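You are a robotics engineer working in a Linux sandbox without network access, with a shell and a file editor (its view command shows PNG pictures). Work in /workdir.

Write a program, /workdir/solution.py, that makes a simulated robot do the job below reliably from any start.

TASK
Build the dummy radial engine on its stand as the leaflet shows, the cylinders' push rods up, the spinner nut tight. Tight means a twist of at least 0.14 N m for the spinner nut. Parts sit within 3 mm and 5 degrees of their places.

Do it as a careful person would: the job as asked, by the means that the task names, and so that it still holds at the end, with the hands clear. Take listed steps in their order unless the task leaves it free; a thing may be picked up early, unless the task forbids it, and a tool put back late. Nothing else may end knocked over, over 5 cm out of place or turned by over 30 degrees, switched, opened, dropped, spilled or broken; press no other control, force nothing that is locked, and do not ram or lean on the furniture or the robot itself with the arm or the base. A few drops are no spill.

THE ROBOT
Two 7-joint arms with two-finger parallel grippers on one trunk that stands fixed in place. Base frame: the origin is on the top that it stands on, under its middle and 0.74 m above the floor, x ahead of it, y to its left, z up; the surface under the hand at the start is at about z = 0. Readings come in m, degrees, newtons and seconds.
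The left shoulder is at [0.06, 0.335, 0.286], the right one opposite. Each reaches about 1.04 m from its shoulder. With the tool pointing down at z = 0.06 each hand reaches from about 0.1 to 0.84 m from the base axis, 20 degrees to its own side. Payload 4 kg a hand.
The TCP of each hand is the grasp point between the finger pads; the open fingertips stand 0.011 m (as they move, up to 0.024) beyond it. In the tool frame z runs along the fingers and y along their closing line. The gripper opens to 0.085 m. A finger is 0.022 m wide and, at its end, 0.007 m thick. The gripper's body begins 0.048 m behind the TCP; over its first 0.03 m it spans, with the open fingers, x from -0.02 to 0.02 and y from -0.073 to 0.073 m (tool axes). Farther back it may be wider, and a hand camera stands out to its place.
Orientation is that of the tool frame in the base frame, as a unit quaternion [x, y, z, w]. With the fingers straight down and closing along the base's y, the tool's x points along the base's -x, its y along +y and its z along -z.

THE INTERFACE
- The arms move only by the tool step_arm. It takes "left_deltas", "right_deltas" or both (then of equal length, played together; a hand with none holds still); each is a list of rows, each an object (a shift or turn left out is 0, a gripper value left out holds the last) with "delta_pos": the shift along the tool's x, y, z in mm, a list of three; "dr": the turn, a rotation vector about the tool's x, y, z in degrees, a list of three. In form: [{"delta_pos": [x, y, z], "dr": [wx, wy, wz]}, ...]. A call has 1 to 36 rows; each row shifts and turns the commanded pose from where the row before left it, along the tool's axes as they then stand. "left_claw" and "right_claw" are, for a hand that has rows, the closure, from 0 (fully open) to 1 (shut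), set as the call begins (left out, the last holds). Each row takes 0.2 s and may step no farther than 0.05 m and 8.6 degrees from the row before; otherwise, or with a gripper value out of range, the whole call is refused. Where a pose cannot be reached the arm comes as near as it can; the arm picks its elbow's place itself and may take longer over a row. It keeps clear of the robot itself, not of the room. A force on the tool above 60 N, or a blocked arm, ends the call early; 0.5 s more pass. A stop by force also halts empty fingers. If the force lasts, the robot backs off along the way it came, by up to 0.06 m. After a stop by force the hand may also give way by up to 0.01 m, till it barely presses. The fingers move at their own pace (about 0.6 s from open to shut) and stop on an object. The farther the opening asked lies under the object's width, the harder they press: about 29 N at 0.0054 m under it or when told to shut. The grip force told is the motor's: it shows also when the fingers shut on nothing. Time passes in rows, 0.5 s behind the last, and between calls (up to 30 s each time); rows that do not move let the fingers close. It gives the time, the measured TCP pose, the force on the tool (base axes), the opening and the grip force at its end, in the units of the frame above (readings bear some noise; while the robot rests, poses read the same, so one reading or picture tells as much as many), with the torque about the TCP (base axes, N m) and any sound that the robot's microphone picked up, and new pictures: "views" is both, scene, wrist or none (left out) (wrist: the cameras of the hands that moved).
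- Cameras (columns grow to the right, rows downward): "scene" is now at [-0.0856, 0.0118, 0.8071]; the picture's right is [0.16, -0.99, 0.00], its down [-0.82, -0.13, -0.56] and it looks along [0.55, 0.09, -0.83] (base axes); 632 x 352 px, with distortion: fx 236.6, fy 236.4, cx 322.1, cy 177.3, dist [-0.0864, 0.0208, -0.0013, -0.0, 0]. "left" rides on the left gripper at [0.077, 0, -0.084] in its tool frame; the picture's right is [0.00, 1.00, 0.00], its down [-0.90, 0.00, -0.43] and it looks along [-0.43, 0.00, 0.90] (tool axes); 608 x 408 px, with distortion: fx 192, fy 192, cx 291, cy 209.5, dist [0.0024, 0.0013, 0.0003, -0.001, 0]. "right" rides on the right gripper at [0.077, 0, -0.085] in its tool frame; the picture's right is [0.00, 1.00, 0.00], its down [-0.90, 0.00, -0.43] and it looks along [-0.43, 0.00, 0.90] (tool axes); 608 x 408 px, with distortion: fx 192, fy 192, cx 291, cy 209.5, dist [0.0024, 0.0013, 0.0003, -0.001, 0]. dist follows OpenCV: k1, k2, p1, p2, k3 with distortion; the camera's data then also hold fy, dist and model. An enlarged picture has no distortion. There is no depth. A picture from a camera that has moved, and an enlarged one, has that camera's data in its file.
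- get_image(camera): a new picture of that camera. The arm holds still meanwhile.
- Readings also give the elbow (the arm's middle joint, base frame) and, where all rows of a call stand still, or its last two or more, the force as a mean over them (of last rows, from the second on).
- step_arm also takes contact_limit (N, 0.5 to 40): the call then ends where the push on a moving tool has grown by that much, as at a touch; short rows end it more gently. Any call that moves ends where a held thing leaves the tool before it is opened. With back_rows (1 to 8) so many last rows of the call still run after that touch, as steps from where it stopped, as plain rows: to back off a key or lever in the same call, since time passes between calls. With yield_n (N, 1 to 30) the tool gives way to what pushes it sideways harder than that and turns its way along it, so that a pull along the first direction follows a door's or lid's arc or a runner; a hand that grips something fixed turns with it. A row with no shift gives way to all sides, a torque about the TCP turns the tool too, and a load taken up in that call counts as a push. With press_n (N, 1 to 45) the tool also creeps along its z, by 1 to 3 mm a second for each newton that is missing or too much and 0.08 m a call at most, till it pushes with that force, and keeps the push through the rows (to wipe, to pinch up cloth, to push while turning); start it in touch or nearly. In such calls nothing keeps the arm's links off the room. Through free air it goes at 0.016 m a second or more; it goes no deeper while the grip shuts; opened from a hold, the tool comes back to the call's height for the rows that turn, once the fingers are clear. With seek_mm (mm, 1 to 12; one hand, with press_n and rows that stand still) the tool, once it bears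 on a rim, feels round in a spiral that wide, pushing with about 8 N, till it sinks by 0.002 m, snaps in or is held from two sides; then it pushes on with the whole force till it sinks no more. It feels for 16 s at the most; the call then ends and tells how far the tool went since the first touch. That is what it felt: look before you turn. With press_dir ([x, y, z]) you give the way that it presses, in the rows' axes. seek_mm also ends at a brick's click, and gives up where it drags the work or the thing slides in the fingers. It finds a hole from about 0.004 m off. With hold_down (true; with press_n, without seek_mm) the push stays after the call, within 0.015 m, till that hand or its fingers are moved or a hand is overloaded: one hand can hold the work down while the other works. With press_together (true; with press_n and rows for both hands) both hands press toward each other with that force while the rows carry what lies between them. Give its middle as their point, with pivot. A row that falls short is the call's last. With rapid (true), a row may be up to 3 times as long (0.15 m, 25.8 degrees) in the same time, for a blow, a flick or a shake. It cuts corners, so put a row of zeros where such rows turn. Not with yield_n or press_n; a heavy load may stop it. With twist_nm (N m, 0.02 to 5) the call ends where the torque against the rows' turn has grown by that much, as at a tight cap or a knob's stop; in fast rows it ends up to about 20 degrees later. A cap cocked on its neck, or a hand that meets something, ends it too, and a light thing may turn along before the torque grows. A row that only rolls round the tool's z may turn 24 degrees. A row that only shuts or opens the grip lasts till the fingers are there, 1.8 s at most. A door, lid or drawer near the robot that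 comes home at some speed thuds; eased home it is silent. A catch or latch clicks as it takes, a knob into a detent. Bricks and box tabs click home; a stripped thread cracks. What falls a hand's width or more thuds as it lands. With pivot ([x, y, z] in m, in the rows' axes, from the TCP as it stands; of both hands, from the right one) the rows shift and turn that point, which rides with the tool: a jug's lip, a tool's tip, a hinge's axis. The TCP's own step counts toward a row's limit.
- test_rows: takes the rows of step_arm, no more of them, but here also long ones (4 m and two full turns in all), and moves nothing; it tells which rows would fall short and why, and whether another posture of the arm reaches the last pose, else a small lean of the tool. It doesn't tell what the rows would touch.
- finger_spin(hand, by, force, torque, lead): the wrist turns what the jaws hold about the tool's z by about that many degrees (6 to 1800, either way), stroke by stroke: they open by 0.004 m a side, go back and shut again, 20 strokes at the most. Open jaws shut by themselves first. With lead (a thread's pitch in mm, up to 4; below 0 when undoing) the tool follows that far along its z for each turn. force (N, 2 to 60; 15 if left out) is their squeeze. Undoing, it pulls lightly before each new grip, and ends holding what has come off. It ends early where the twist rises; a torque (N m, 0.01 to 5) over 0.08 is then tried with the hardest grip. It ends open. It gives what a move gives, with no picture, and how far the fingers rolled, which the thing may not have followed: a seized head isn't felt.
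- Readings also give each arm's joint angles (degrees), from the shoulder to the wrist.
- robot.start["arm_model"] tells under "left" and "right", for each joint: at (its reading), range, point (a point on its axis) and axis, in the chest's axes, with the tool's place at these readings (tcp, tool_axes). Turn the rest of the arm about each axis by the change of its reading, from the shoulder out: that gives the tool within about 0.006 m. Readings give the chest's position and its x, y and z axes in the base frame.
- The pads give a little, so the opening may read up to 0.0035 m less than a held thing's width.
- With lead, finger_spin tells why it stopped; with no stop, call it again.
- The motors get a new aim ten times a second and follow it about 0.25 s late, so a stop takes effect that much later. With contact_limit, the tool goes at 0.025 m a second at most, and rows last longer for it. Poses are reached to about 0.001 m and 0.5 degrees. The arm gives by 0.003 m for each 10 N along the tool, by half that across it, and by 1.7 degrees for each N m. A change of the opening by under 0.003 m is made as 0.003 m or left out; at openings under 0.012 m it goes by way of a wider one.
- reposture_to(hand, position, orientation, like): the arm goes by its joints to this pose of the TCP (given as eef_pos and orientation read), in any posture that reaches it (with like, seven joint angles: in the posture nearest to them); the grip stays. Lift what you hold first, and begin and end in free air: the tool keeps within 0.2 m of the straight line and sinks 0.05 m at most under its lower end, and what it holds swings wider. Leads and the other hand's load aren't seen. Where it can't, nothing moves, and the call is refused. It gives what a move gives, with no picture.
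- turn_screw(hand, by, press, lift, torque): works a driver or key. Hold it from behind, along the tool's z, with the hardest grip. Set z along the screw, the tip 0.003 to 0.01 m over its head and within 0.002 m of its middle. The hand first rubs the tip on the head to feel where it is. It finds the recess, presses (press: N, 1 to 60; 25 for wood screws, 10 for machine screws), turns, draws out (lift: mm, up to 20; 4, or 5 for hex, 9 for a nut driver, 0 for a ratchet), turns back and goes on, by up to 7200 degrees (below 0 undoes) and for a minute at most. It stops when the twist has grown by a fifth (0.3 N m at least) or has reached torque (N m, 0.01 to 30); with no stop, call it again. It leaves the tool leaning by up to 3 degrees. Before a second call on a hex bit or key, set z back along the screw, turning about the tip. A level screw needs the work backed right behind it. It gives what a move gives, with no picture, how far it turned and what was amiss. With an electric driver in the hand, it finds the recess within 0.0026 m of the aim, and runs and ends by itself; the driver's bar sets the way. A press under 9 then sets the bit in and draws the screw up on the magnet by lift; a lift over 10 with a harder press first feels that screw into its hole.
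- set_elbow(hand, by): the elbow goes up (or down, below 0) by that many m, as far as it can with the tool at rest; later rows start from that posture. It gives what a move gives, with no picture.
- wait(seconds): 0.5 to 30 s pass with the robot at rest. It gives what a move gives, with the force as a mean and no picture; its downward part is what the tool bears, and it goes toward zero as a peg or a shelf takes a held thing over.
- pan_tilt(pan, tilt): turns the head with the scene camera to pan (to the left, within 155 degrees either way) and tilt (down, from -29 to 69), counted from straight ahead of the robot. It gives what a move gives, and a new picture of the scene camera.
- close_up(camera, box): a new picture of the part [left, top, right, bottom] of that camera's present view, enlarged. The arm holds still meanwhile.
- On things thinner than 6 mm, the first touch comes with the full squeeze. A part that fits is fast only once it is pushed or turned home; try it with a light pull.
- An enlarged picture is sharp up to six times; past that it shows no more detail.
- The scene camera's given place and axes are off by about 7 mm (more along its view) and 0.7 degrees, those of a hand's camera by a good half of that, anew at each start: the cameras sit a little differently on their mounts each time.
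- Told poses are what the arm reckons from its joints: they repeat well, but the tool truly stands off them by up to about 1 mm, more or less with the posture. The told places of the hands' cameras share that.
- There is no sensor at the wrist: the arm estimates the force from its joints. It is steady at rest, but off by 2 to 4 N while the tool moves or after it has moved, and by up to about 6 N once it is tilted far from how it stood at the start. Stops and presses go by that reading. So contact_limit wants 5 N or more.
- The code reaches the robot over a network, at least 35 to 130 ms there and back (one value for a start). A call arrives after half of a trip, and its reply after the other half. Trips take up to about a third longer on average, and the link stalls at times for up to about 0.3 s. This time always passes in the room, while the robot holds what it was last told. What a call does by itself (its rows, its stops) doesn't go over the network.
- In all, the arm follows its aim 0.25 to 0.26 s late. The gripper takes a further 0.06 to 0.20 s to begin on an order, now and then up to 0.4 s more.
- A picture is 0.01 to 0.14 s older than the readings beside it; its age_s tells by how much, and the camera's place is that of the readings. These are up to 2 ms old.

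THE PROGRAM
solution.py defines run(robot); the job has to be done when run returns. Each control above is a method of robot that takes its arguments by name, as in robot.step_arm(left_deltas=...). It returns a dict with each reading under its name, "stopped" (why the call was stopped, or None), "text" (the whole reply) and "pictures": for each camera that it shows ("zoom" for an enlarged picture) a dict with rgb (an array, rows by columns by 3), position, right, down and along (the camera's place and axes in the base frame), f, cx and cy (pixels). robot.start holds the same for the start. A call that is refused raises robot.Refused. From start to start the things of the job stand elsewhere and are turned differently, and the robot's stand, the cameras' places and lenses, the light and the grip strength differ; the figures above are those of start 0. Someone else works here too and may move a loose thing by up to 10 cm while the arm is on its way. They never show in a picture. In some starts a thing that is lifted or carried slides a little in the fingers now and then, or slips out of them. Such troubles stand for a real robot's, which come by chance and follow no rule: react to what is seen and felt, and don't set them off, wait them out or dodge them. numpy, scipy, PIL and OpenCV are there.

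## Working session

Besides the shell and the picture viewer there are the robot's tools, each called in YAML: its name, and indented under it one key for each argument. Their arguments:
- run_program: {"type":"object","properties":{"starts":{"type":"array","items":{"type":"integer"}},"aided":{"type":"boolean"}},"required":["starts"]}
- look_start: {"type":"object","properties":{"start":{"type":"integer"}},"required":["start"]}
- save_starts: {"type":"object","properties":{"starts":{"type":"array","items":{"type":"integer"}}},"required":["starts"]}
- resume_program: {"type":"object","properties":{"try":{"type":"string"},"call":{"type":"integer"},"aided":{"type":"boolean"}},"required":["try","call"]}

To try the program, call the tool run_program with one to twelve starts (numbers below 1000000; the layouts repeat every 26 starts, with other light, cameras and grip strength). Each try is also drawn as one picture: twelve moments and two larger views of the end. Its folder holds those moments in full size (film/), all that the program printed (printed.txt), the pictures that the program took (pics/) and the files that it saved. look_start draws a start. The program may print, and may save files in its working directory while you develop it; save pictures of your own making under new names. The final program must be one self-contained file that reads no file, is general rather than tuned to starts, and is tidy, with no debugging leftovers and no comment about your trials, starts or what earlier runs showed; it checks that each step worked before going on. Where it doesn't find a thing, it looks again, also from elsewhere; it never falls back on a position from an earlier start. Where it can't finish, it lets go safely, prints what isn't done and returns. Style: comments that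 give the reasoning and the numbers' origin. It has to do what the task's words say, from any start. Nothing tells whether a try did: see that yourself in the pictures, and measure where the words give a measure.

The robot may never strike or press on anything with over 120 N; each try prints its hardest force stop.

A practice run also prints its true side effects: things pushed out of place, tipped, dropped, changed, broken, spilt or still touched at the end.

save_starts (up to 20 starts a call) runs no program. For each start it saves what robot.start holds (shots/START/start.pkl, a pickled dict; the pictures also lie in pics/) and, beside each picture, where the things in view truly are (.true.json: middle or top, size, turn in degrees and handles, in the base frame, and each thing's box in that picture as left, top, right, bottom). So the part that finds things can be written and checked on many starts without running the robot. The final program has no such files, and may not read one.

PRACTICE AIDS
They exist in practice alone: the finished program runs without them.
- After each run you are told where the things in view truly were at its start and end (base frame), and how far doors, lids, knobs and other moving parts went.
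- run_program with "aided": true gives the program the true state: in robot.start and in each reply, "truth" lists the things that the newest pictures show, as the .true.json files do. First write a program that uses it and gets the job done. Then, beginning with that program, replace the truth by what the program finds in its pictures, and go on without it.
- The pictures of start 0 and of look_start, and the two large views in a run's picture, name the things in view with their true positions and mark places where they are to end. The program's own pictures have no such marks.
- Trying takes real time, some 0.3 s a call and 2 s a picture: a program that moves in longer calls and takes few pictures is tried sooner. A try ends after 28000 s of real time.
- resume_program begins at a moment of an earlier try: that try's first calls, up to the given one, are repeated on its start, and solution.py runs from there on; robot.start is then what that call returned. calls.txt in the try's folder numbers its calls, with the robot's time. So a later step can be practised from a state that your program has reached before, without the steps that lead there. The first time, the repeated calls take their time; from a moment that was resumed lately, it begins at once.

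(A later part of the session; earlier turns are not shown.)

```bash
cd /workdir && cat src/c_view.py
```

```text
# ---------------------------------------------------------------- pictures

TABLE_TINT = np.array([-0.29, -0.22])       # the green top's log(R/G), log(B/G) in white light


def matrix_of(picture):
    return np.array([[picture['f'], 0, picture['cx']], [0, picture['f'], picture['cy']], [0, 0, 1]])


class View:
    """One picture, free of distortion, with its camera's pose (x right, y down, z along)."""

    def __init__(self, picture, offset=np.zeros(3), correction=np.eye(4)):
        self.rgb, self.f = np.ascontiguousarray(picture['rgb']), picture['f']
        self.centre = np.array([picture['cx'], picture['cy']])
        if picture.get('dist') is not None:
            self.rgb = cv2.undistort(self.rgb, matrix_of(picture), np.asarray(picture['dist'], float))
        axes = np.column_stack([picture['right'], picture['down'], picture['along']])
        self.told = frame(picture['position'], Rotation.from_matrix(axes).as_matrix())
        self.pose = frame(offset) @ self.told @ correction
        self.size = np.array(self.rgb.shape[1::-1])
        self.screens = []           # (shape, pose) of things that may stand in front of others
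        self.tool = None            # the pose of the hand that carries the camera

    @property
    def eye(self):
        return self.pose[:3, 3]

    def project(self, points):
        local = apply(inv(self.pose), points)
        return local[..., :2] / np.maximum(local[..., 2:], 0.01) * self.f + self.centre

    def on_level(self, pixels, height):
        """Where the pixels' rays meet a level plane."""
        flat = (np.asarray(pixels, float) - self.centre) / self.f
        rays = np.concatenate([flat, np.ones_like(flat[..., :1])], -1) @ self.pose[:3, :3].T
        return self.eye + rays * (height - self.eye[2]) / np.minimum(rays[..., 2:], -1e-3)

    def scale(self, point):
        """Pixels per m at a point."""
        return self.f / max(apply(inv(self.pose), point)[2], 0.01)

    def shows(self, points, margin=0):
        pixels = self.project(points)
        return ((pixels >= margin) & (pixels <= self.size - 1 - margin)).all(-1)

    def frames(self, place, size):
        """Whether a thing of this size is wholly in the picture."""
        return self.shows(place, (size / 2 + 5 * MM) * self.scale(place))

    def sample(self, image, points):
        """An image's values where points appear; 0 outside the picture."""
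        u, v = np.moveaxis(np.clip(self.project(points).round(), 0, self.size - 1).astype(int), -1, 0)
        return image[v, u] * self.shows(points)

    def blank(self):
        return np.zeros(self.rgb.shape[:2], np.uint8)

    def silhouette(self, shape, pose):
        mask = self.blank()
        for solid in shape.solids:
            pixels = np.clip(self.project(apply(pose, solid)), -4000, 4000).round().astype(np.int32)
            cv2.fillConvexPoly(mask, cv2.convexHull(pixels), 1)
        return mask

    def balls(self, centres, radii):
        """The mask of spheres, each drawn as the hull of points on it."""
        mask, ball = self.blank(), lathe((0, -1), (0.7, -0.7), (1, 0), (0.7, 0.7), (0, 1), sides=12) / MM
        for centre, radius in zip(centres, radii):
            if apply(inv(self.pose), centre)[2] > radius + 0.01:
                pixels = np.clip(self.project(centre + radius * ball), -4000, 4000)
                cv2.fillConvexPoly(mask, cv2.convexHull(pixels.astype(np.int32)), 1)
        return mask

    # ---- colours

    @cached_property
    def colours(self):
        """Masks by colour. Tints are taken against the table's, which cancels the light's cast."""
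        logs = np.log(cv2.GaussianBlur(self.rgb.astype(np.float32), (0, 0), 1.2) + 4)
        tint = logs[..., ::2] - logs[..., 1:2]
        table_tint = TABLE_TINT
        for spread in (0.2, 0.12, 0.08):
            near = norm(tint - table_tint, axis=2) < spread
            if near.mean() > 0.03:
                table_tint = np.median(tint[near], axis=0)
        red, blue = np.moveaxis(tint - table_tint + TABLE_TINT, 2, 0)
        table = norm(tint - table_tint, axis=2) < 0.15
        if table.any():                     # shadows keep 0.35 of the table's light, fins less
            light = logs[..., 1] - np.median(logs[..., 1][table])
            table &= (light > np.log(0.35)) & (light < np.log(2))
        return {'table': table,
                'grey': ~table & (np.abs(red) < 0.3) & (blue > -0.4) & (blue < 0.3),
                'gold': (blue < -0.75) & (blue < -0.55 - 0.75 * red),
                'wood': (red > 0.2) & (blue < -0.2) & (blue < 0.05 - 0.55 * red) & (blue > -0.55 - 0.75 * red),
                'blue': (blue > 0.35) & (red < -0.3),
                'red': (red > 0.5) & (blue > -0.35)}

    # ---- edges

    @cached_property
    def soft(self):
        """Smoothed, with the darks lifted so that edges in shadow count as well."""
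        return cv2.GaussianBlur(np.sqrt(self.rgb.astype(np.float32) * 255), (0, 0), 1.0)

    def expected_edges(self, shape, pose):
        """A shape's visible edge points, their pixels and the edges' normals in the picture."""
        points, tangents = shape.edges_seen(apply(inv(pose), self.eye))
        for screen, where in self.screens:
            free = ~screen.hides(apply(inv(where), self.eye), apply(inv(where) @ pose, points))
            points, tangents = points[free], tangents[free]
        pixels = self.project(apply(pose, points))
        along = self.project(apply(pose, points + 0.1 * MM * tangents)) - pixels
        return points, pixels, along[:, ::-1] * [-1, 1] / (norm(along, axis=1)[:, None] + 1e-12)

    def nearest_edges(self, pixels, normals, reach):
        """How far along each normal the likeliest edge lies (pixels; nan where there is none)."""
        steps = np.arange(-reach - 1, reach + 1.01, 0.5)
        line = pixels[:, None] + normals[:, None] * steps[:, None]
        aside = normals[:, None, ::-1] * [1, -1]
        profile = sum(cv2.remap(self.soft, (line + k * aside).astype(np.float32), None, cv2.INTER_LINEAR,
                                borderMode=cv2.BORDER_REPLICATE) for k in (-2, 0, 2)) / 3
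        slope = norm(profile[:, 2:] - profile[:, :-2], axis=2)
        before, here, after, steps = slope[:, :-2], slope[:, 1:-1], slope[:, 2:], steps[2:-2]
        peaks = (here >= before) & (here > after) & (here > 2)      # grain stays under 2 levels a pixel
        merit = peaks * np.sqrt(here) * np.exp(-(steps / reach) ** 2)
        best = np.arange(len(merit)), merit.argmax(1)
        fine = 0.25 * (before - after)[best] / np.minimum((before - 2 * here + after)[best], -1e-6)
        return np.where(merit[best] > 0, steps[best[1]] + fine, np.nan)

    def refine(self, shape, pose, leeway, axes=np.eye(4), reaches=(6, 4, 3, 3)):
        """Pull a shape's pose onto the picture's edges; also gives the share of edges that agree.

        leeway: how far it may be off along the x, y, z of axes (mm) and about them (degrees).
        """
        leeway = np.maximum(leeway, 1e-4) * np.repeat([MM, DEG], 3)
        pivot = frame(apply(pose, shape.middle), axes[:3, :3])
        local, step, share = inv(pivot) @ pose, np.zeros(6), 0.0
        for reach in reaches:
            points, pixels, normals = self.expected_edges(shape, pivot @ nudge(step) @ local)
            inside = ((pixels > 2) & (pixels < self.size - 3)).all(1)
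            if inside.sum() < 20:
                return pose, 0.0
            points, pixels, normals = apply(local, points[inside]), pixels[inside], normals[inside]
            gap = np.nan_to_num(self.nearest_edges(pixels, normals, reach), nan=1e3)
            slopes = np.column_stack([
                ((self.project(apply(pivot @ nudge(step + 1e-6 * unit), points)) - pixels) * normals).sum(1)
                for unit in np.eye(6)]) / 1e-6
            change = np.zeros(6)
            for _ in range(4):      # neighbouring points err alike, so each counts for a ninth
                weights = 1 / (1 + ((gap - slopes @ change) / max(1, reach / 3)) ** 2) ** 2 / 9
                change = np.linalg.solve(slopes.T @ (slopes * weights[:, None]) + np.diag(leeway ** -2),
                                         slopes.T @ (weights * gap) - step / leeway ** 2)
            step += change
            share = np.mean(np.abs(gap - slopes @ change) < 1.5)
        return pivot @ nudge(step) @ local, share

    def patch(self, point, radius):
        """The part of the picture around a point, at 0.7 mm a pixel or coarser, which is enough for searching."""
        pixel, half = self.project(point), radius * self.scale(point)
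        low = np.clip(pixel - half, 0, self.size - 16).astype(int)
        high = np.clip(pixel + half, low + 16, self.size).astype(int)
        factor = min(1.0, 1 / (0.7 * MM * self.scale(point)))
        patch = View.__new__(View)
        patch.cut = lambda image: cv2.resize(image[low[1]:high[1], low[0]:high[0]], None, fx=factor, fy=factor,
                                             interpolation=cv2.INTER_AREA)
        patch.rgb, patch.f, patch.centre = patch.cut(self.rgb), self.f * factor, (self.centre - low + 0.5) * factor - 0.5
        patch.pose, patch.screens, patch.size = self.pose, self.screens, np.array(patch.rgb.shape[1::-1])
        return patch

    @cached_property
    def edge_maps(self):
        """For eight directions of the normal: how well each pixel passes for such an edge."""
        dx, dy = (cv2.Sobel(self.soft, cv2.CV_32F, k, 1 - k) / 8 for k in (1, 0))
        whole = (dx ** 2 + dy ** 2).sum(2) + 1e-6
        maps = []
        for a in np.arange(8) * np.pi / 8:
            across = ((dx * np.cos(a) + dy * np.sin(a)) ** 2).sum(2)
            maps.append((across / whole) ** 2 * np.sqrt(whole) / (np.sqrt(whole) + 6))
        return np.array(maps, np.float32)

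    def search(self, shape, poses, reach, mask=None, keep=3):
        """Slide each pose level by up to reach; the best few as (merit, pose), best first.

        The merit is the edges' mean response and, with a mask, how much more of the silhouette
        it fills than of a band around it.
        """
        middle = apply(poses[0], shape.middle)
        patch = self.patch(middle, 1.3 * (shape.radius + reach) + 5 * MM)
        span = int(reach * patch.scale(middle)) + 1
        band = max(2, int(3 * MM * patch.scale(middle)))
        maps = np.pad(patch.edge_maps, ((0, 0), (span, span), (span, span)))
        windows = np.lib.stride_tricks.sliding_window_view(maps, (2 * span + 1,) * 2, axis=(1, 2))
        if mask is not None:
            mask = np.pad(patch.cut(mask.astype(np.float32)), span)
        found = []
        for pose in poses:
            _, pixels, normals = patch.expected_edges(shape, pose)
            inside = ((pixels >= 0) & (pixels <= patch.size - 1)).all(1)
            if inside.sum() < max(20, len(inside) / 3):
                continue
            some = np.flatnonzero(inside)[::max(1, inside.sum() // 150)]
            u, v = pixels[some].round().astype(int).T
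            bins = np.round(np.arctan2(normals[some, 1], normals[some, 0]) * 8 / np.pi).astype(int) % 8
            merit = windows[bins, v, u].mean(0)
            if mask is not None:
                body = patch.silhouette(shape, pose)
                grown = cv2.dilate(body, np.ones((2 * band + 1,) * 2, np.uint8))
                x, y, w, h = cv2.boundingRect(grown)
                weights = body / body.sum() - (grown - body) / max(1, (grown - body).sum())
                merit = merit + cv2.matchTemplate(mask[y:y + h + 2 * span, x:x + w + 2 * span],
                                                  weights[y:y + h, x:x + w].astype(np.float32), cv2.TM_CCORR)
            row, column = np.unravel_index(merit.argmax(), merit.shape)
            middle = apply(pose, shape.middle)
            moved = patch.on_level(patch.project(middle) + [column - span, row - span], middle[2])
            found.append((float(merit.max()), frame(moved - middle) @ pose))
        return sorted(found, key=lambda item: -item[0])[:keep]
```

```bash
cd /workdir && cat src/d_arm.py
```

```text
# ---------------------------------------------------------------- the arms

class Chain:
    """An arm's kinematics from the robot's own model, for many postures (radians) at once."""

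    def __init__(self, model, chest):
        self.axes = np.array(model['axis']) / norm(model['axis'], axis=1)[:, None]
        self.points = np.array(model['point']) + chest
        self.tool = frame(np.add(model['tcp'], chest), Rotation.from_matrix(np.transpose(model['tool_axes'])).as_matrix())
        self.low, self.high = np.radians(model['range']).T
        # Restate the model for all readings zero: the arm then stands upright, its axes along z and y.
        self.tool, self.points, self.axes = (v[0] for v in self.forward(-np.radians([model['at']])))

    def forward(self, postures):
        """The tool's poses, and a point and the direction of each joint's axis."""
        moved, points, axes = np.tile(np.eye(4), (len(postures), 1, 1)), [], []
        for point, axis, angles in zip(self.points, self.axes, postures.T):
            points.append(moved[:, :3, :3] @ point + moved[:, :3, 3])
            axes.append(moved[:, :3, :3] @ axis)
            moved[:, :3, :3] = moved[:, :3, :3] @ Rotation.from_rotvec(np.outer(angles, axis)).as_matrix()
            moved[:, :3, 3] = points[-1] - moved[:, :3, :3] @ point
        return moved @ self.tool, np.stack(points, 1), np.stack(axes, 1)

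    def settle(self, postures, poses, rounds=3):
        """The least change of the joints that puts the tool at the poses, as step_arm makes it."""
        for _ in range(rounds):
            tools, points, axes = self.forward(postures)
            miss = np.hstack([poses[..., :3, 3] - tools[:, :3, 3],
                              Rotation.from_matrix(poses[..., :3, :3] @ tools[:, :3, :3].mT).as_rotvec()])
            slopes = np.concatenate([np.cross(axes, tools[:, None, :3, 3] - points), axes], 2)
            change = slopes @ np.linalg.solve(slopes.mT @ slopes + 1e-5 * np.eye(6), miss[..., None])
            postures = postures + np.clip(change[..., 0], -0.5, 0.5)
        return postures, np.abs(miss).max(1) < 2 * MM

    def postures(self, pose):
        """Postures for a pose: the elbow all round its circle, shoulder and wrist both ways."""
        shoulder, elbow, wrist = self.points[[1, 3, 5]]
        upper, fore = norm(elbow - shoulder), norm(wrist - elbow)
        span = apply(pose @ inv(self.tool), wrist) - shoulder
        cosine = (span @ span - upper ** 2 - fore ** 2) / (2 * upper * fore)
        if abs(cosine) >= 1:
            return np.empty((0, 7))
        bend = Rotation.from_euler('y', np.arccos(cosine))
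        aimed = Rotation.align_vectors([span], [upper * UP + bend.apply(fore * UP)])[0]
        swings = Rotation.from_rotvec(np.outer(np.arange(0, 360, 12) * DEG, span / norm(span))) * aimed
        wrists = (swings * bend).inv() * Rotation.from_matrix((pose @ inv(self.tool))[:3, :3])
        ways = [(euler, euler * [1, -1, 1] + [np.pi, 0, np.pi])
                for euler in (swings.as_euler('ZYZ'), wrists.as_euler('ZYZ'))]
        angles = np.vstack([np.column_stack([a, np.full(len(a), np.arccos(cosine)), b])
                            for a in ways[0] for b in ways[1]]) * self.axes.sum(1).round()
        return self.settle((angles + np.pi) % (2 * np.pi) - np.pi, pose, rounds=2)[0]


# Spheres around the links: (first joint, last joint, share of the way between them, radius).
LINK_BALLS = np.array([(1, 3, share, 0.075) for share in (0.4, 0.6, 0.8, 1)]
                      + [(3, 5, share, 0.06) for share in (0.25, 0.5, 0.75, 1)])
# Spheres around the wrist, the gripper's body and the camera: x, y, z in the tool frame and radius.
HAND_BALLS = np.array([(0, 0, -0.25, 0.055), (0, 0, -0.19, 0.055), (0, 0, -0.13, 0.05),
                       (0, 0.035, -0.075, 0.04), (0, -0.035, -0.075, 0.04),
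                       (0.075, 0.03, -0.1, 0.03), (0.075, -0.03, -0.1, 0.03)])

# The camera leans 25.5 degrees toward the fingers, and its rows run along their closing line.
CAMERA_TURN = about('y', -25.5) @ about('z', 90)


class Arm:
    """One arm with its gripper and camera."""

    def __init__(self, cell, side):
        self.cell, self.side = cell, side
        self.chain = Chain(cell.reading['arm_model'][side], cell.reading['chest position'])
        self.level = 0.0                # the table's height by this arm's readings; poses here are free of it
        self.aim = self.pose            # as last commanded: the arm scatters around this, not around its reading
        self.lens = cell.reading['pictures'][side]
        self.mount = frame(apply(inv(self.pose), self.lens['position'])) @ CAMERA_TURN     # as told, in the tool frame
        self.offset = np.zeros(3)       # from the pictures' reckoning of places to that of the readings
        self.correction = np.eye(4)     # from the camera's told pose to its true one
        self.load = None                # the kind of the part in the fingers
        self.held = None                # its pose in the tool frame
        self.plan = None                # and the plan by which it was taken
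        self.random = np.random.default_rng(0)

    @property
    def pose(self):
        turn = Rotation.from_quat(self.cell.reading[self.side + '_orientation'])
        return frame(self.cell.reading[self.side + '_eef_pos'] - self.level * UP, turn.as_matrix())

    @property
    def posture(self):
        return np.radians(self.cell.reading[self.side + '_joint angles'])

    @property
    def opening(self):
        return self.cell.reading[self.side + '_gripper_width']

    @property
    def force(self):
        return np.array(self.cell.reading[self.side + '_ft_force'])

    # ---- planning

    def balls(self, postures):
        """Centres and radii of spheres around the arm; those of fingers and load come last."""
        tools, joints, _ = self.chain.forward(postures)
        first, last = (joints[:, LINK_BALLS[:, k].astype(int)] for k in (0, 1))
        riders = [*HAND_BALLS, *((0, side * (self.opening / 2 + 0.01), 0, 0.025) for side in (1, -1))]
        if self.load:
            riders += [(*apply(self.held, centre), radius) for centre, radius in self.load.balls]
        riders = np.array(riders)
        centres = [first + LINK_BALLS[:, 2:3] * (last - first),
                   riders[:, :3] @ tools[:, :3, :3].mT + tools[:, None, :3, 3]]
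        return np.concatenate(centres, 1), np.r_[LINK_BALLS[:, 3], riders[:, 3]]

    @cached_property
    def parked(self):
        """Upper arm upright and forearm level, pointing as far from the other arm as the wall allows."""
        postures = np.radians([[inward, 0, 0, 90, 0, 20, 0] for inward in range(-30, 91, 15)])
        centres, radii = self.balls(postures)
        return postures[np.argmax(np.minimum((self.cell.room.gap(centres) - radii).min(1), 0.02))]

    def room_to_spare(self, postures, at_work=False, now=False):
        """Each sphere's and joint's margin, with the other arm parked or as it is now.

        At work the hand may come down among the parts.
        """
        centres, radii = self.balls(postures)
        gaps = self.cell.room.gap(centres)
        links, rigid = len(LINK_BALLS), len(LINK_BALLS) + len(HAND_BALLS)
        among_parts = self.cell.room.gap_over_parts(centres)
        if at_work:
            among_parts[:, links + 2:] = centres[:, links + 2:, 2] - 0.005
            among_parts[:, rigid:] = 1
        gaps = np.minimum(gaps, among_parts)
        for arm in self.cell.arms:
            foot = arm.chain.points[1]
            column = off_segment(centres, foot * [1, 1, 0], foot) - 0.07
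            if arm is self:             # the upper arm cannot hit its own column, the hand can hit both
                column[:, :links // 2] = 1
                elbows = centres[:, None, links // 2 - 1]
                column[:, links:] = np.minimum(column[:, links:], off_segment(centres[:, links:], foot, elbows) - 0.07)
            else:                       # the robot itself refuses to come much closer than 20 mm
                theirs, sizes = arm.balls((arm.posture if now else arm.parked)[None])
                column = np.minimum(column, (norm(centres[:, :, None] - theirs, axis=3) - sizes).min(2) - 0.02)
            gaps = np.minimum(gaps, column)
        limits = np.minimum(postures - self.chain.low, self.chain.high - postures) - 4 * DEG
        return np.hstack([gaps - radii, limits])

    def follow(self, starts, poses):
        """The postures from which straight moves lead through the poses, and each one's least margin."""
        postures, least = starts, np.full(len(starts), 0.06)
        for pose in [step for a, b in zip(poses, poses[1:]) for step in between(a, b, 0.03, 8)]:
            if len(postures):
                postures, reached = self.chain.settle(postures, pose)
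                least = np.minimum(least, self.room_to_spare(postures, at_work=True).min(1))
                good = reached & (least > 0) & (postures[:, 3] > 12 * DEG)      # a straight elbow stalls
                starts, postures, least = starts[good], postures[good], least[good]
        return starts, least

    def postures_for(self, poses):
        """Postures in free air at the first pose that suit all the poses, best first."""
        starts = self.chain.postures(poses[0])
        if len(starts):
            starts = starts[self.room_to_spare(starts).min(1) > 0]
        starts, least = self.follow(starts, [poses[0], *poses])
        elbow_height = self.chain.forward(starts)[1][:, 3, 2] if len(starts) else 0
        cost = norm((starts - self.posture) * [1, 1, 1, 1, 0.7, 1, 0.4], axis=1) - 10 * least - 2 * elbow_height
        return starts[np.argsort(cost)]

    def is_near(self, pose):
        return norm((pose - self.aim)[:3, 3]) < 0.025 and heading_change(pose, self.aim) < 17

    def can_glide(self, poses):
        return len(self.follow(self.posture[None], [self.aim, *poses])[0]) > 0

    def route(self, goals):
        """Postures that lead to one of the goals: straight, or by way of two that are raised and varied."""
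        start, carrying = self.posture, self.load is not None
        allowed = np.minimum(self.room_to_spare(start[None], now=True) - 2 * MM, 0)

        def free(a, b):
            line = np.linspace(a, b, 2 + int(np.abs(b - a).max() / (2.5 * DEG)))
            if carrying and self.cell.room.inside_table(self.chain.forward(line)[0][:, :3, 3]).min() < 0:
                return False
            return (self.room_to_spare(line, now=True) >= allowed).all()

        for attempt in range(900):
            carrying &= attempt < 300       # a load stays over the table if it can, in case it slips
            spread = attempt % 300 / 300
            goal = goals[min(int(self.random.exponential(15 * spread)), len(goals) - 1)]
            if attempt < 300 and free(start, goal):
                return [start, goal]
            ends = np.array([start, goal])
            raised = self.chain.forward(ends)[0]
            raised[:, 2, 3] += self.random.uniform(0.03, min(0.1 + 3 * spread, 0.35), 2)
            a, b = self.chain.settle(ends, raised)[0] + self.random.normal(0, 0.6 * spread, (2, 7))
            for path in ([start, a, goal], [start, b, goal], [start, a, b, goal]):
                if all(free(*leg) for leg in zip(path, path[1:])):
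                    return path
        raise Setback(f'the {self.side} arm finds no free way')

    # ---- moving

    def travel(self, poses):
        """Go through the air to the first pose, in a posture that suits all of them."""
        goals = self.postures_for(poses)
        if not len(goals):
            raise Setback(f'the {self.side} arm cannot reach')
        self.travel_to(goals)

    def travel_to(self, goals):
        path = self.route(goals)
        for start, end in zip(path, path[1:]):
            self._leg(start, end)

    def park(self):
        goal = np.r_[self.parked[:6], np.clip(self.posture[6], -2.8, 2.8)]
        if np.abs(goal - self.posture).max() > 10 * DEG:
            self.travel_to([goal])

    def _leg(self, start, end):
        """reposture_to goes straight in the joints only while the tool stays near the straight line."""
        tools = self.chain.forward(np.linspace(start, end, 15))[0]
        way = tools[:, :3, 3]
        if off_segment(way, way[0], way[-1]).max() > 0.14 or way[:, 2].min() < min(way[[0, -1], 2]) - 0.03:
            self._leg(start, (start + end) / 2)
            return self._leg((start + end) / 2, end)
        self.command('reposture_to', shift(z=-self.level) @ tools[-1], hand=self.side, position=way[-1].tolist(),
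                     orientation=Rotation.from_matrix(tools[-1, :3, :3]).as_quat().tolist(), like=np.degrees(end).tolist())

    def glide(self, pose, stride=0.02, **options):
        """Move the tool straight; tells whether it got there (False after a touch with contact_limit)."""
        poses = [self.aim] + between(self.aim, pose, stride, 6)
        for first in range(0, len(poses) - 1, 36):
            piece = poses[first:first + 37]
            steps = [step_of(inv(a) @ b) for a, b in zip(piece, piece[1:])]
            rows = [{'delta_pos': (s[:3] / MM).tolist(), 'dr': (s[3:] / DEG).tolist()} for s in steps]
            if not self.command('step_arm', piece[-1], **{self.side + '_deltas': rows}, **options):
                return False
        return True

    def command(self, tool, aim, **arguments):
        """Make a move toward an aim (None if the robot feels its own way); False if it ended early."""
        reply = self.cell.call(tool, **arguments)
        short = reply['stopped'] is None and 'out of reach' in reply['text']
        self.aim = self.pose if aim is None or reply['stopped'] or short else aim
        if self.load and (self.opening < 0.012 or 'left the tool' in str(reply['stopped'])):
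            lost, self.load = self.load, None
            raise Setback(f'the {lost.name} slipped out')
        if short or (reply['stopped'] and aim is not None and 'contact_limit' not in arguments):
            raise Setback(f'the {self.side} arm was stopped: {reply["stopped"] or "out of reach"}')
        return reply['stopped'] is None

    def rise(self, height):
        self.glide(shift(z=height) @ self.aim)

    def press_down(self, rows, force, **options):
        down = self.aim[:3, :3].T @ -UP
        self.command('step_arm', None, **{self.side + '_deltas': rows}, press_n=force, press_dir=down.tolist(), **options)

    def set_fingers(self, opening):
        """One still row lasts till the fingers are there."""
        self.cell.call('step_arm', **{self.side + '_deltas': [{'delta_pos': [0, 0, 0]}],
                                      self.side + '_claw': float(np.clip(1 - opening / 0.085, 0, 1))})

    # ---- looking

    def look(self, point=None, width=None):
        """The camera's whole view, or a close-up this wide around a point."""
        picture = self.cell.picture(self.side, self.lens, self.pose @ self.mount @ self.correction, point, width)
        view = View(picture, self.offset, self.correction)
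        view.tool = frame(self.offset) @ view.told @ inv(self.mount)     # steadier than the tool's own reading
        view.screens = [(hand_shape(self.opening, camera=False), view.tool)]
        log_bias(self, view)  # DEV
        return view

    def pose_to_see(self, point, distance, turn, lean=0.0):
        """The tool pose that has a point in the middle of the picture; lean 0 is fingers down."""
        pose = about('z', turn) @ FINGERS_DOWN @ about('y', lean)
        return frame(point - apply(pose @ self.mount, [0, 0, distance])) @ pose

    def calibrate(self, engine, guess):
        """Find the camera's place on its mount from views all round the engine; gives the stand's pose."""
        middle = guess[:3, 3] + 0.02 * UP
        poses = [self.pose_to_see(middle, distance, turn, lean) for turn in range(0, 360, 30)
                 for lean, distance in ((0, 0.25), (-22, 0.33), (30, 0.3))]
        poses = [pose for pose in poses if len(self.postures_for([pose]))]
        marks = lathe((92, 0), (33, 24.5), (0, 96), sides=6)
        chosen, seen, readings = [], [], []
        while poses and len(seen) < 6 and len(chosen) < 12:
            # The more the views differ, the better they tell the camera's offset from the stand's.
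            novelty = [min(heading_change(pose, other) for other in chosen) if chosen
                       else -heading_change(pose, self.pose) for pose in poses]
            chosen.append(poses.pop(int(np.argmax(novelty))))
            try:
                self.travel(chosen[-1:])
            except Setback:
                continue
            view = self.look(middle, 0.32)
            # The stand repeats every 51 degrees, and the camera may sit some 20 mm off along its view.
            tries = [frame(depth * view.pose[:3, 2]) @ guess @ about('z', turn) for depth in np.linspace(-0.02, 0.02, 7)
                     for turn in ([0] if seen else range(-24, 25, 4))]
            fits = [view.refine(engine, pose, (8, 8, 8, 0.7, 0.7, 3), reaches=(8, 6, 4, 3, 3))
                    for _, pose in view.search(engine, tries, 0.035)]
            pose, share = max(fits, key=lambda fit: fit[1], default=(None, 0))
            log_share(share)  # DEV
            if share > 0.7:         # a right fit reaches 0.8 and more, a wrong turn about 0.5
                guess = frame(np.r_[pose[:2, 3], PLATE_HEIGHT]) @ about('z', heading(pose[:3, 0]))
                seen.append((view, view.project(apply(pose, marks))))
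                readings.append(self.pose)
        if len(seen) < 3:
            raise Setback(f'the {self.side} camera cannot make out the stand')
        # The told places of camera and tool differ by the mount, which turns with the hand, and by a level offset.
        slopes = np.vstack([np.hstack([tool[:3, :3], -np.eye(3, 2)]) for tool in readings])
        gaps = np.concatenate([(view.told - tool)[:3, 3] for (view, _), tool in zip(seen, readings)])
        mount, offset = np.split(np.r_[np.linalg.lstsq(slopes, gaps)[0], 0], 2)
        self.mount = frame(mount) @ CAMERA_TURN

        def misfit(step):
            errors = []
            for view, pixels in seen:
                view.pose = frame(offset) @ view.told @ nudge(step[:6])
                errors.append((view.project(apply(guess @ nudge(step[6:]), marks)) - pixels).ravel())
            # A mount is off by some 5 mm (twice that along its view) and 0.5 degrees; the stand is level and on the table.
            return np.r_[np.concatenate(errors) / 2, step / leeway]

        leeway = np.array([5, 5, 10, 0.5, 0.5, 0.5, 30, 30, 1, 0.1, 0.1, 5]) * np.tile(np.repeat([MM, DEG], 3), 2)
        solved = least_squares(misfit, np.zeros(12), x_scale=leeway, loss='soft_l1')
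        stand = guess @ nudge(solved.x[6:])
        above = stand[2, 3] - PLATE_HEIGHT
        self.correction, self.offset, self.level = nudge(solved.x[:6]), offset - above * UP, self.level + above
        self.aim = shift(z=-above) @ self.aim
        log('calibrated', self.side, SHARES, (offset / MM).round(2), (mount / MM).round(2), fmt(self.correction), fmt(stand), np.std(solved.fun[:-12] * 2).round(2))  # DEV
        return frame(stand[:3, 3] - above * UP) @ about('z', heading(stand[:3, 0]))
```

```bash
cd /workdir && cat src/e_cell.py src/f_survey.py
```

```text
# ---------------------------------------------------------------- the work place

def gap_to_post(points, foot, radius, height):
    """A lower bound of the distance from an upright cylinder."""
    aside, above = norm(points[..., :2] - foot[:2], axis=-1) - radius, points[..., 2] - height
    return np.where((aside > 0) & (above > 0), np.hypot(aside, above), np.maximum(aside, above))


# Spheres over the foot of the mast and along its pole: x, y, z and radius.
MAST_BALLS = np.array([(x, 0, 0.04, 0.065) for x in (-0.1, -0.05, 0, 0.04)]
                      + [(-0.16 * share, 0, 0.1 + 0.65 * share, 0.04) for share in np.linspace(0, 0.7, 10)])


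class Room:
    """What the arms must keep clear of.

    table: the frame of the table's top, x along it and y toward the wall; bounds: its least and
    greatest x and y in that frame.
    """

    def __init__(self, stand, leaflet, table, bounds):
        self.stand, self.leaflet, self.table, self.bounds = stand, leaflet, table, np.array(bounds)
        self.posts = [(PLATE_RADIUS + 3 * MM, 0.078), (0.02, 0.16)]     # plate with cylinders; shaft with nut

    def gap(self, points):
        """Distance from the wall, the leaflet and the robot's own mast, its foot and its head."""
        return np.min([self.bounds[1, 1] - apply(inv(self.table), points)[..., 1],
                       LEAFLET.gap(apply(inv(self.leaflet), points)) - 0.012,
                       off_segment(points, np.array([0, 0, 0.1]), np.array([-0.16, 0, 0.75])) - 0.05,
                       off_segment(points, np.array([-0.1, 0, 0.05]), np.array([0.03, 0, 0.05])) - 0.06,
                       norm(points - [-0.16, 0, 0.87], axis=-1) - 0.14], axis=0)

    def gap_over_parts(self, points):
        """Distance from the engine and from the layer that the loose parts lie in."""
        return np.min([points[..., 2] - 0.04]
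                      + [gap_to_post(points, self.stand[:3, 3], *post) for post in self.posts], axis=0)

    def inside_table(self, points):
        """The level distance from the table's nearest edge; negative beyond it."""
        local = apply(inv(self.table), points)[..., :2]
        return np.minimum(local - self.bounds[0], self.bounds[1] - local).min(-1)

    def from_stand(self, points):
        return norm(points[..., :2] - self.stand[:2, 3], axis=-1)


class Head:
    """The scene camera on its mast."""

    def __init__(self, cell):
        self.cell, self.lens = cell, cell.reading['pictures']['scene']
        self.offset = np.zeros(3)       # from this camera's reckoning of places to that of the arms

    def turn(self, pan, tilt):
        self.lens = self.cell.call('pan_tilt', pan=float(pan), tilt=float(tilt))['pictures']['scene']
        return View(self.lens, self.offset)

    def look(self, point=None, width=None):
        """The camera's whole view, or a close-up this wide around a point."""
        pose = View(self.lens, self.offset).pose
        return View(self.cell.picture('scene', self.lens, pose, point, width), self.offset)


class Cell:
    """The robot and its newest readings."""

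    def __init__(self, robot):
        self.robot, self.reading = robot, dict(robot.start)
        self.head, self.arms = Head(self), [Arm(self, side) for side in ('left', 'right')]
        self.room = None

    def call(self, tool, **arguments):
        try:
            reply = getattr(self.robot, tool)(**arguments)
        except self.robot.Refused as refusal:
            raise Setback(f'{tool} was refused: {refusal}') from refusal
        self.reading.update(reply)
        return reply

    def picture(self, camera, lens, pose, point=None, width=None):
        """A camera's whole picture, or a close-up this wide (m) around a point."""
        if point is None:
            return self.call('get_image', camera=camera)['pictures'][camera]
        size, local = np.array(lens['rgb'].shape[1::-1]), apply(inv(pose), point)
        half = size / 2 * np.clip(width / local[2] * lens['f'] / size[0], 1 / 6, 1)     # sharp up to six times
        pixel = cv2.projectPoints(local[None], np.zeros(3), np.zeros(3), matrix_of(lens), lens['dist'])[0].ravel()
        middle = np.clip(pixel, half, size - half)
        box = np.r_[middle - half, middle + half].round().astype(int).tolist()
        return self.call('close_up', camera=camera, box=box)['pictures']['zoom']

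    def robot_in(self, view):
        """The mask of what the robot itself may hide in a view."""
        mask = view.balls(MAST_BALLS[:, :3], MAST_BALLS[:, 3])
        for arm in self.arms:
            centres, radii = arm.balls(arm.posture[None])
            count = len(LINK_BALLS) if norm(view.eye - arm.pose[:3, 3]) < 0.15 else None    # not the camera's own hand
            column = arm.chain.points[1] * [[1, 1, share] for share in np.linspace(0, 1, 8)]
            mask |= view.balls(np.vstack([column, centres[0, :count]]), np.r_[[0.06] * 8, radii[:count]])
        for shape, pose in view.screens:
            mask |= view.silhouette(shape, pose)
        return mask > 0

# ---------------------------------------------------------------- finding the stand, the table and the leaflet

def level_grid(height, cell=0.01, reach=1.3):
    """Points of a level plane all round the robot, as rows by columns by 3."""
    steps = np.arange(-reach, reach, cell)
    return np.stack([*np.meshgrid(steps, steps), np.full((len(steps),) * 2, height)], -1)


def find_plate(views):
    """The middle of a red disc of the plate's size that has the table's green around it."""
    grid = level_grid(PLATE_HEIGHT, 5 * MM)
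    radius = norm(level_grid(0, 5 * MM, 0.1301), axis=2)
    plate = (radius > 0.045) & (radius < PLATE_RADIUS)
    around = (radius > PLATE_RADIUS) & (radius < 0.13)

    def share(colour, kernel):
        seen = np.max([view.sample(view.colours[colour], grid) for view in views], axis=0)
        return cv2.filter2D(seen.astype(np.float32), -1, (kernel / kernel.sum()).astype(np.float32))

    merit = share('red', plate) * (0.5 + share('table', around)) - share('red', around)
    if merit.max() < 0.5:
        raise Setback('the stand is not in sight')
    return grid[np.unravel_index(merit.argmax(), merit.shape)]


def find_top(views):
    """Points of the green top, and the heading in which it is longest."""
    grid = level_grid(0)
    green = np.max([view.sample(view.colours['table'], grid) for view in views], axis=0).astype(np.uint8)
    green = cv2.morphologyEx(green, cv2.MORPH_OPEN, np.ones((5, 5), np.uint8))
    _, labels, stats, _ = cv2.connectedComponentsWithStats(green)
    points = grid[(stats[labels, cv2.CC_STAT_AREA] > 300) & (green > 0)]        # patches of 3 dm2 and more
    if len(points) < 3000:
        raise Setback('the table is not in sight')
    return points, min(np.arange(0, 180, 0.5), key=lambda turn: np.ptp(points @ about('z', turn)[:3, 1]))


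def find_leaflet(view, hidden, plate, along):
    """The leaflet stands along the table, a hand's length or two from the stand, and faces it."""
    mask = np.where(hidden, 0.5, ~view.colours['table'])
    found = []
    for facing in along, along + 180:
        for distance in 0.13, 0.25:
            pose = frame(plate * [1, 1, 0]) @ about('z', facing) @ shift(y=-distance)
            found += view.search(LEAFLET, [pose @ about('z', turn) for turn in range(-24, 25, 6)], 0.15, mask, 2)
    found = [view.search(LEAFLET, [pose @ about('z', turn) for turn in range(-9, 10, 3)], 0.04, mask)[0]
             for _, pose in found]
    return max(found, key=lambda item: item[0], default=(0, None))


def survey_room(cell, views):
    plate, (top, along) = find_plate(views), find_top(views)
    merit, leaflet = max((find_leaflet(view, cell.robot_in(view), plate, along) for view in views),
                         key=lambda item: item[0])
    log('leaflet', round(merit, 2))  # DEV
    if merit < 0.6:
        raise Setback('the leaflet is not in sight')
    table = about('z', along if about('z', along)[:3, 1] @ leaflet[:3, 1] < 0 else along + 180)
    local = apply(inv(table), top)[:, :2]
    bounds = np.array([local.min(0), local.max(0)])
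    # The wall rises from the top's rear edge. The arms stand clear of it, which bounds the head's error.
    bounds[1, 1] = max(bounds[1, 1], *(arm.chain.points[1] @ table[:3, 1] + 0.1 for arm in cell.arms))
    return Room(frame(plate) @ table @ about('z', 90), leaflet, table, bounds)


# ---------------------------------------------------------------- finding the parts

class Thing:
    """A part, where it was last seen, and how well the picture bore that out."""

    def __init__(self, kind, pose, merit=0.0):
        self.kind, self.pose, self.merit = kind, pose, merit

    @property
    def middle(self):
        return apply(self.pose, self.kind.shape.middle)

    @property
    def upright(self):
        return self.pose[2, 2] > 0.95


def blobs(view, mask, least_area=120 * MM ** 2):
    """The patches of a mask that are big enough for a part: (mask, place on the table, size)."""
    closed = cv2.morphologyEx(mask.astype(np.uint8), cv2.MORPH_CLOSE, np.ones((3, 3), np.uint8))
    count, labels, stats, centres = cv2.connectedComponentsWithStats(closed)
    places, found = view.on_level(centres, 0.012), []
    thickness = cv2.distanceTransform(closed, cv2.DIST_L2, 3)
    for k in range(1, count):
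        scale = view.scale(places[k])
        if stats[k, cv2.CC_STAT_AREA] > max(least_area * scale ** 2, 8) and thickness[labels == k].max() > 2.5 * MM * scale:
            found.append((labels == k, places[k], stats[k, 2:4].max() / scale))
    return found


def match(view, kind, rest, blob, place, reach):
    """The best fit of a part that rests so near a place: (how well it explains the blob, thing).

    A thing's merit adds up its edges' response, its silhouette's contrast and the share of edges
    that agree. True parts reach 1.6 to 2.5, other things about 1.4.
    """
    shape, on_peg = kind.shape, kind is WASHER and rest[2, 3] > 0.01
    mask = view.colours['blue'] if on_peg else ~view.colours['table']
    is_round = kind not in (CYLINDER, PROPELLER) and abs(rest[2, 2]) > 0.95
    turns = [0] if is_round else range(0, 180, 3) if kind is PROPELLER else range(0, 360, 10)
    poses = [frame(place * [1, 1, 0]) @ about('z', turn) @ rest for turn in turns]
    fits = [(0, None)]
    for _, pose in view.search(shape, poses, reach, mask):
        pose, share = view.refine(shape, pose, (2, 2, 0, 0, 0, 0 if is_round else 5))
        body = view.silhouette(shape, pose) > 0
        explained = (body & blob).sum() / max(1, (mask & blob).sum())
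        if explained > 0.2 and view.colours[kind.colour][body].mean() > 0.3:
            fits += [(merit + share + min(explained, 0.9) - 0.2 * on_peg, Thing(kind, pose, merit + share))
                     for merit, _ in view.search(shape, [pose], 0, mask)]
    return max(fits, key=lambda fit: fit[0])


def identify(view, blob, kinds):
    """The part and the pose that best explain a blob; None if nothing fits."""
    fits = [(0, None)]
    for usual in True, False:
        for kind in kinds:
            colour = view.colours[kind.colour] & blob
            patches = blobs(view, colour, 80 * MM ** 2)
            if not patches or colour.sum() < 0.25 * blob.sum() * (kind is not WASHER):
                continue
            v, u = np.nonzero(colour)
            place, size = view.on_level([u.mean(), v.mean()], 0.012), max(patch[2] for patch in patches)
            reach = np.clip(abs(size / 2 - kind.shape.radius) + 6 * MM, 0.01, 0.05)
            for rest in kind.rests[:kind.usual] if usual else kind.rests[kind.usual:]:
                score, thing = match(view, kind, rest, blob, place, reach)
                # A part lies in an unusual way only after a fall, so that has to fit clearly better.
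                fits.append((score - 0.15 * (not usual), thing))
        if max(fit[0] for fit in fits) > 2.9:
            break
    RIVALS[:] = [(f[1].kind.name[:3], float(round(f[0], 2))) for f in sorted(fits, key=lambda item: -item[0])[:3] if f[1]]  # DEV
    thing = max(fits, key=lambda fit: fit[0])[1]
    return thing if thing and thing.merit > 1.5 else None


def grown(mask, pixels):
    return cv2.dilate(mask.astype(np.uint8), np.ones((2 * int(pixels) + 3,) * 2, np.uint8)) > 0


class Bench:
    """What lies on the table and what sits on the engine."""

    def __init__(self, cell):
        self.cell, self.room = cell, cell.room
        self.things, self.fitted = [], []
        self.peg = []               # the (shape, pose) of the washer's holder, once it has been seen
        self.strangers = []         # the (place, outline) of blobs that no part explains

    @property
    def due(self):
        return STEPS[len(self.fitted)]

    def loose(self, kind):
        return [thing for thing in self.things if thing.kind is kind]

    def complete(self):
        """Whether all parts that are still to be fitted have been found."""
        rest = STEPS[len(self.fitted):]
        return all(len(self.loose(kind)) >= rest.count(kind) for kind in rest)

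    def engine(self):
        return [(STAND, self.room.stand)] + [(part.kind.shape, part.pose) for part in self.fitted]

    def obstacles(self, but=None):
        """Points on all that the hand must not touch."""
        items = [(thing.kind.shape, thing.pose) for thing in self.things if thing is not but]
        items += self.engine() + [(FOOT, self.room.stand)] + self.peg
        return np.vstack([apply(pose, shape.cloud) for shape, pose in items])

    def open_table(self, view):
        """The mask of the table's top as far as nothing but loose parts can hide it."""
        pixels = np.stack(np.meshgrid(*map(np.arange, view.size)), -1)
        green = view.colours['table'] & (self.room.inside_table(view.on_level(pixels, 0)) > -0.03)
        green, top = cv2.morphologyEx(green.astype(np.uint8), cv2.MORPH_OPEN, np.ones((5, 5), np.uint8)), view.blank()
        if green.any():
            cv2.fillConvexPoly(top, cv2.convexHull(cv2.findNonZero(green)), 1)
        hidden = grown(top == 0, 1) | self.cell.robot_in(view)
        for shape, pose in self.engine() + [(FOOT, self.room.stand), (LEAFLET, self.room.leaflet)]:
            hidden |= grown(view.silhouette(shape, pose), (8 if shape is LEAFLET else 3) * MM * view.scale(pose[:3, 3]))
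        return ~hidden

    def unexplained(self, view, open_table):
        """Blobs on the table that no known thing accounts for."""
        known = view.blank() > 0
        for shape, pose in self.peg:
            known |= grown(view.silhouette(shape, pose), 2) & ~view.colours['blue']
        for thing in self.things:
            known |= grown(view.silhouette(thing.kind.shape, thing.pose), 4 * MM * view.scale(thing.middle))
        return [blob for blob in blobs(view, open_table & ~view.colours['table'] & ~known) if blob[2] < 0.3]

    def survey(self, camera, around, radius):
        """Bring the things near a point up to date: forget those that are gone, identify what is new."""
        whole = camera.look()
        open_table = self.open_table(whole)
        for thing in [thing for thing in self.things if norm(thing.middle - around) < radius]:
            body = whole.silhouette(thing.kind.shape, thing.pose) > 0
            if camera in self.cell.arms and (body & open_table & whole.colours['table']).sum() > 0.45 * body.sum():
                self.things.remove(thing)
                log('gone', thing.kind.name, thing.middle.round(3))  # DEV
        queue = sorted((blob[1:] for blob in self.unexplained(whole, open_table) if norm(blob[1] - around) < radius),
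                       key=lambda blob: norm(blob[0] - around))
        log_survey(self, whole, open_table, queue)  # DEV
        while queue:
            place, size = queue.pop(0)
            view = camera.look(place, max(0.16, 2 * size, 0.6 * norm(place - whole.eye)))
            self.read(view, place, around, radius)
            queue = [blob for blob in queue if not view.frames(*blob)]

    def read(self, view, target, around, radius):
        """Identify the new blobs in a close-up; one of parts that touch falls apart in a second round."""
        open_table, tried = self.open_table(view), []
        view.screens.append((PLATE, self.room.stand))
        while fresh := [blob for blob in self.unexplained(view, open_table) if norm(blob[1] - around) < radius
                        and (view.frames(*blob[1:]) or norm(blob[1] - target) < 0.03)
                        and all(norm(blob[1] - place) > 5 * MM for place in tried)]:
            blob, place, _ = min(fresh, key=lambda blob: norm(blob[1] - target))
            tried.append(place)
            thing = identify(view, blob, dict.fromkeys(STEPS[len(self.fitted):]))
            log_found(view, blob, thing)  # DEV
            self.strangers = [old for old in self.strangers if norm(old[0] - place) > 0.03]
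            if thing is None:
                self.strangers.append((place, view.on_level(np.argwhere(blob)[::10, ::-1], 0.012)))
                continue
            self.things = [old for old in self.things if norm(old.middle - thing.middle) > 0.024] + [thing]
            if thing.kind is WASHER and thing.pose[2, 3] > 0.01:
                self.peg = [(PEG, frame(thing.pose[:3, 3] * [1, 1, 0]))]

    def refine_leaflet(self, view):
        """A calibrated hand camera places the leaflet better than the head does."""
        mask = np.where(self.cell.robot_in(view), 0.5, ~view.colours['table'])
        poses = [self.room.leaflet @ about('z', turn) for turn in range(-4, 5)]
        for merit, pose in view.search(LEAFLET, poses, 0.04, mask, keep=1):
            log('leaflet', round(merit, 2), fmt(inv(self.room.leaflet) @ pose))  # DEV
            if merit > 0.9:
                self.room.leaflet = pose
```

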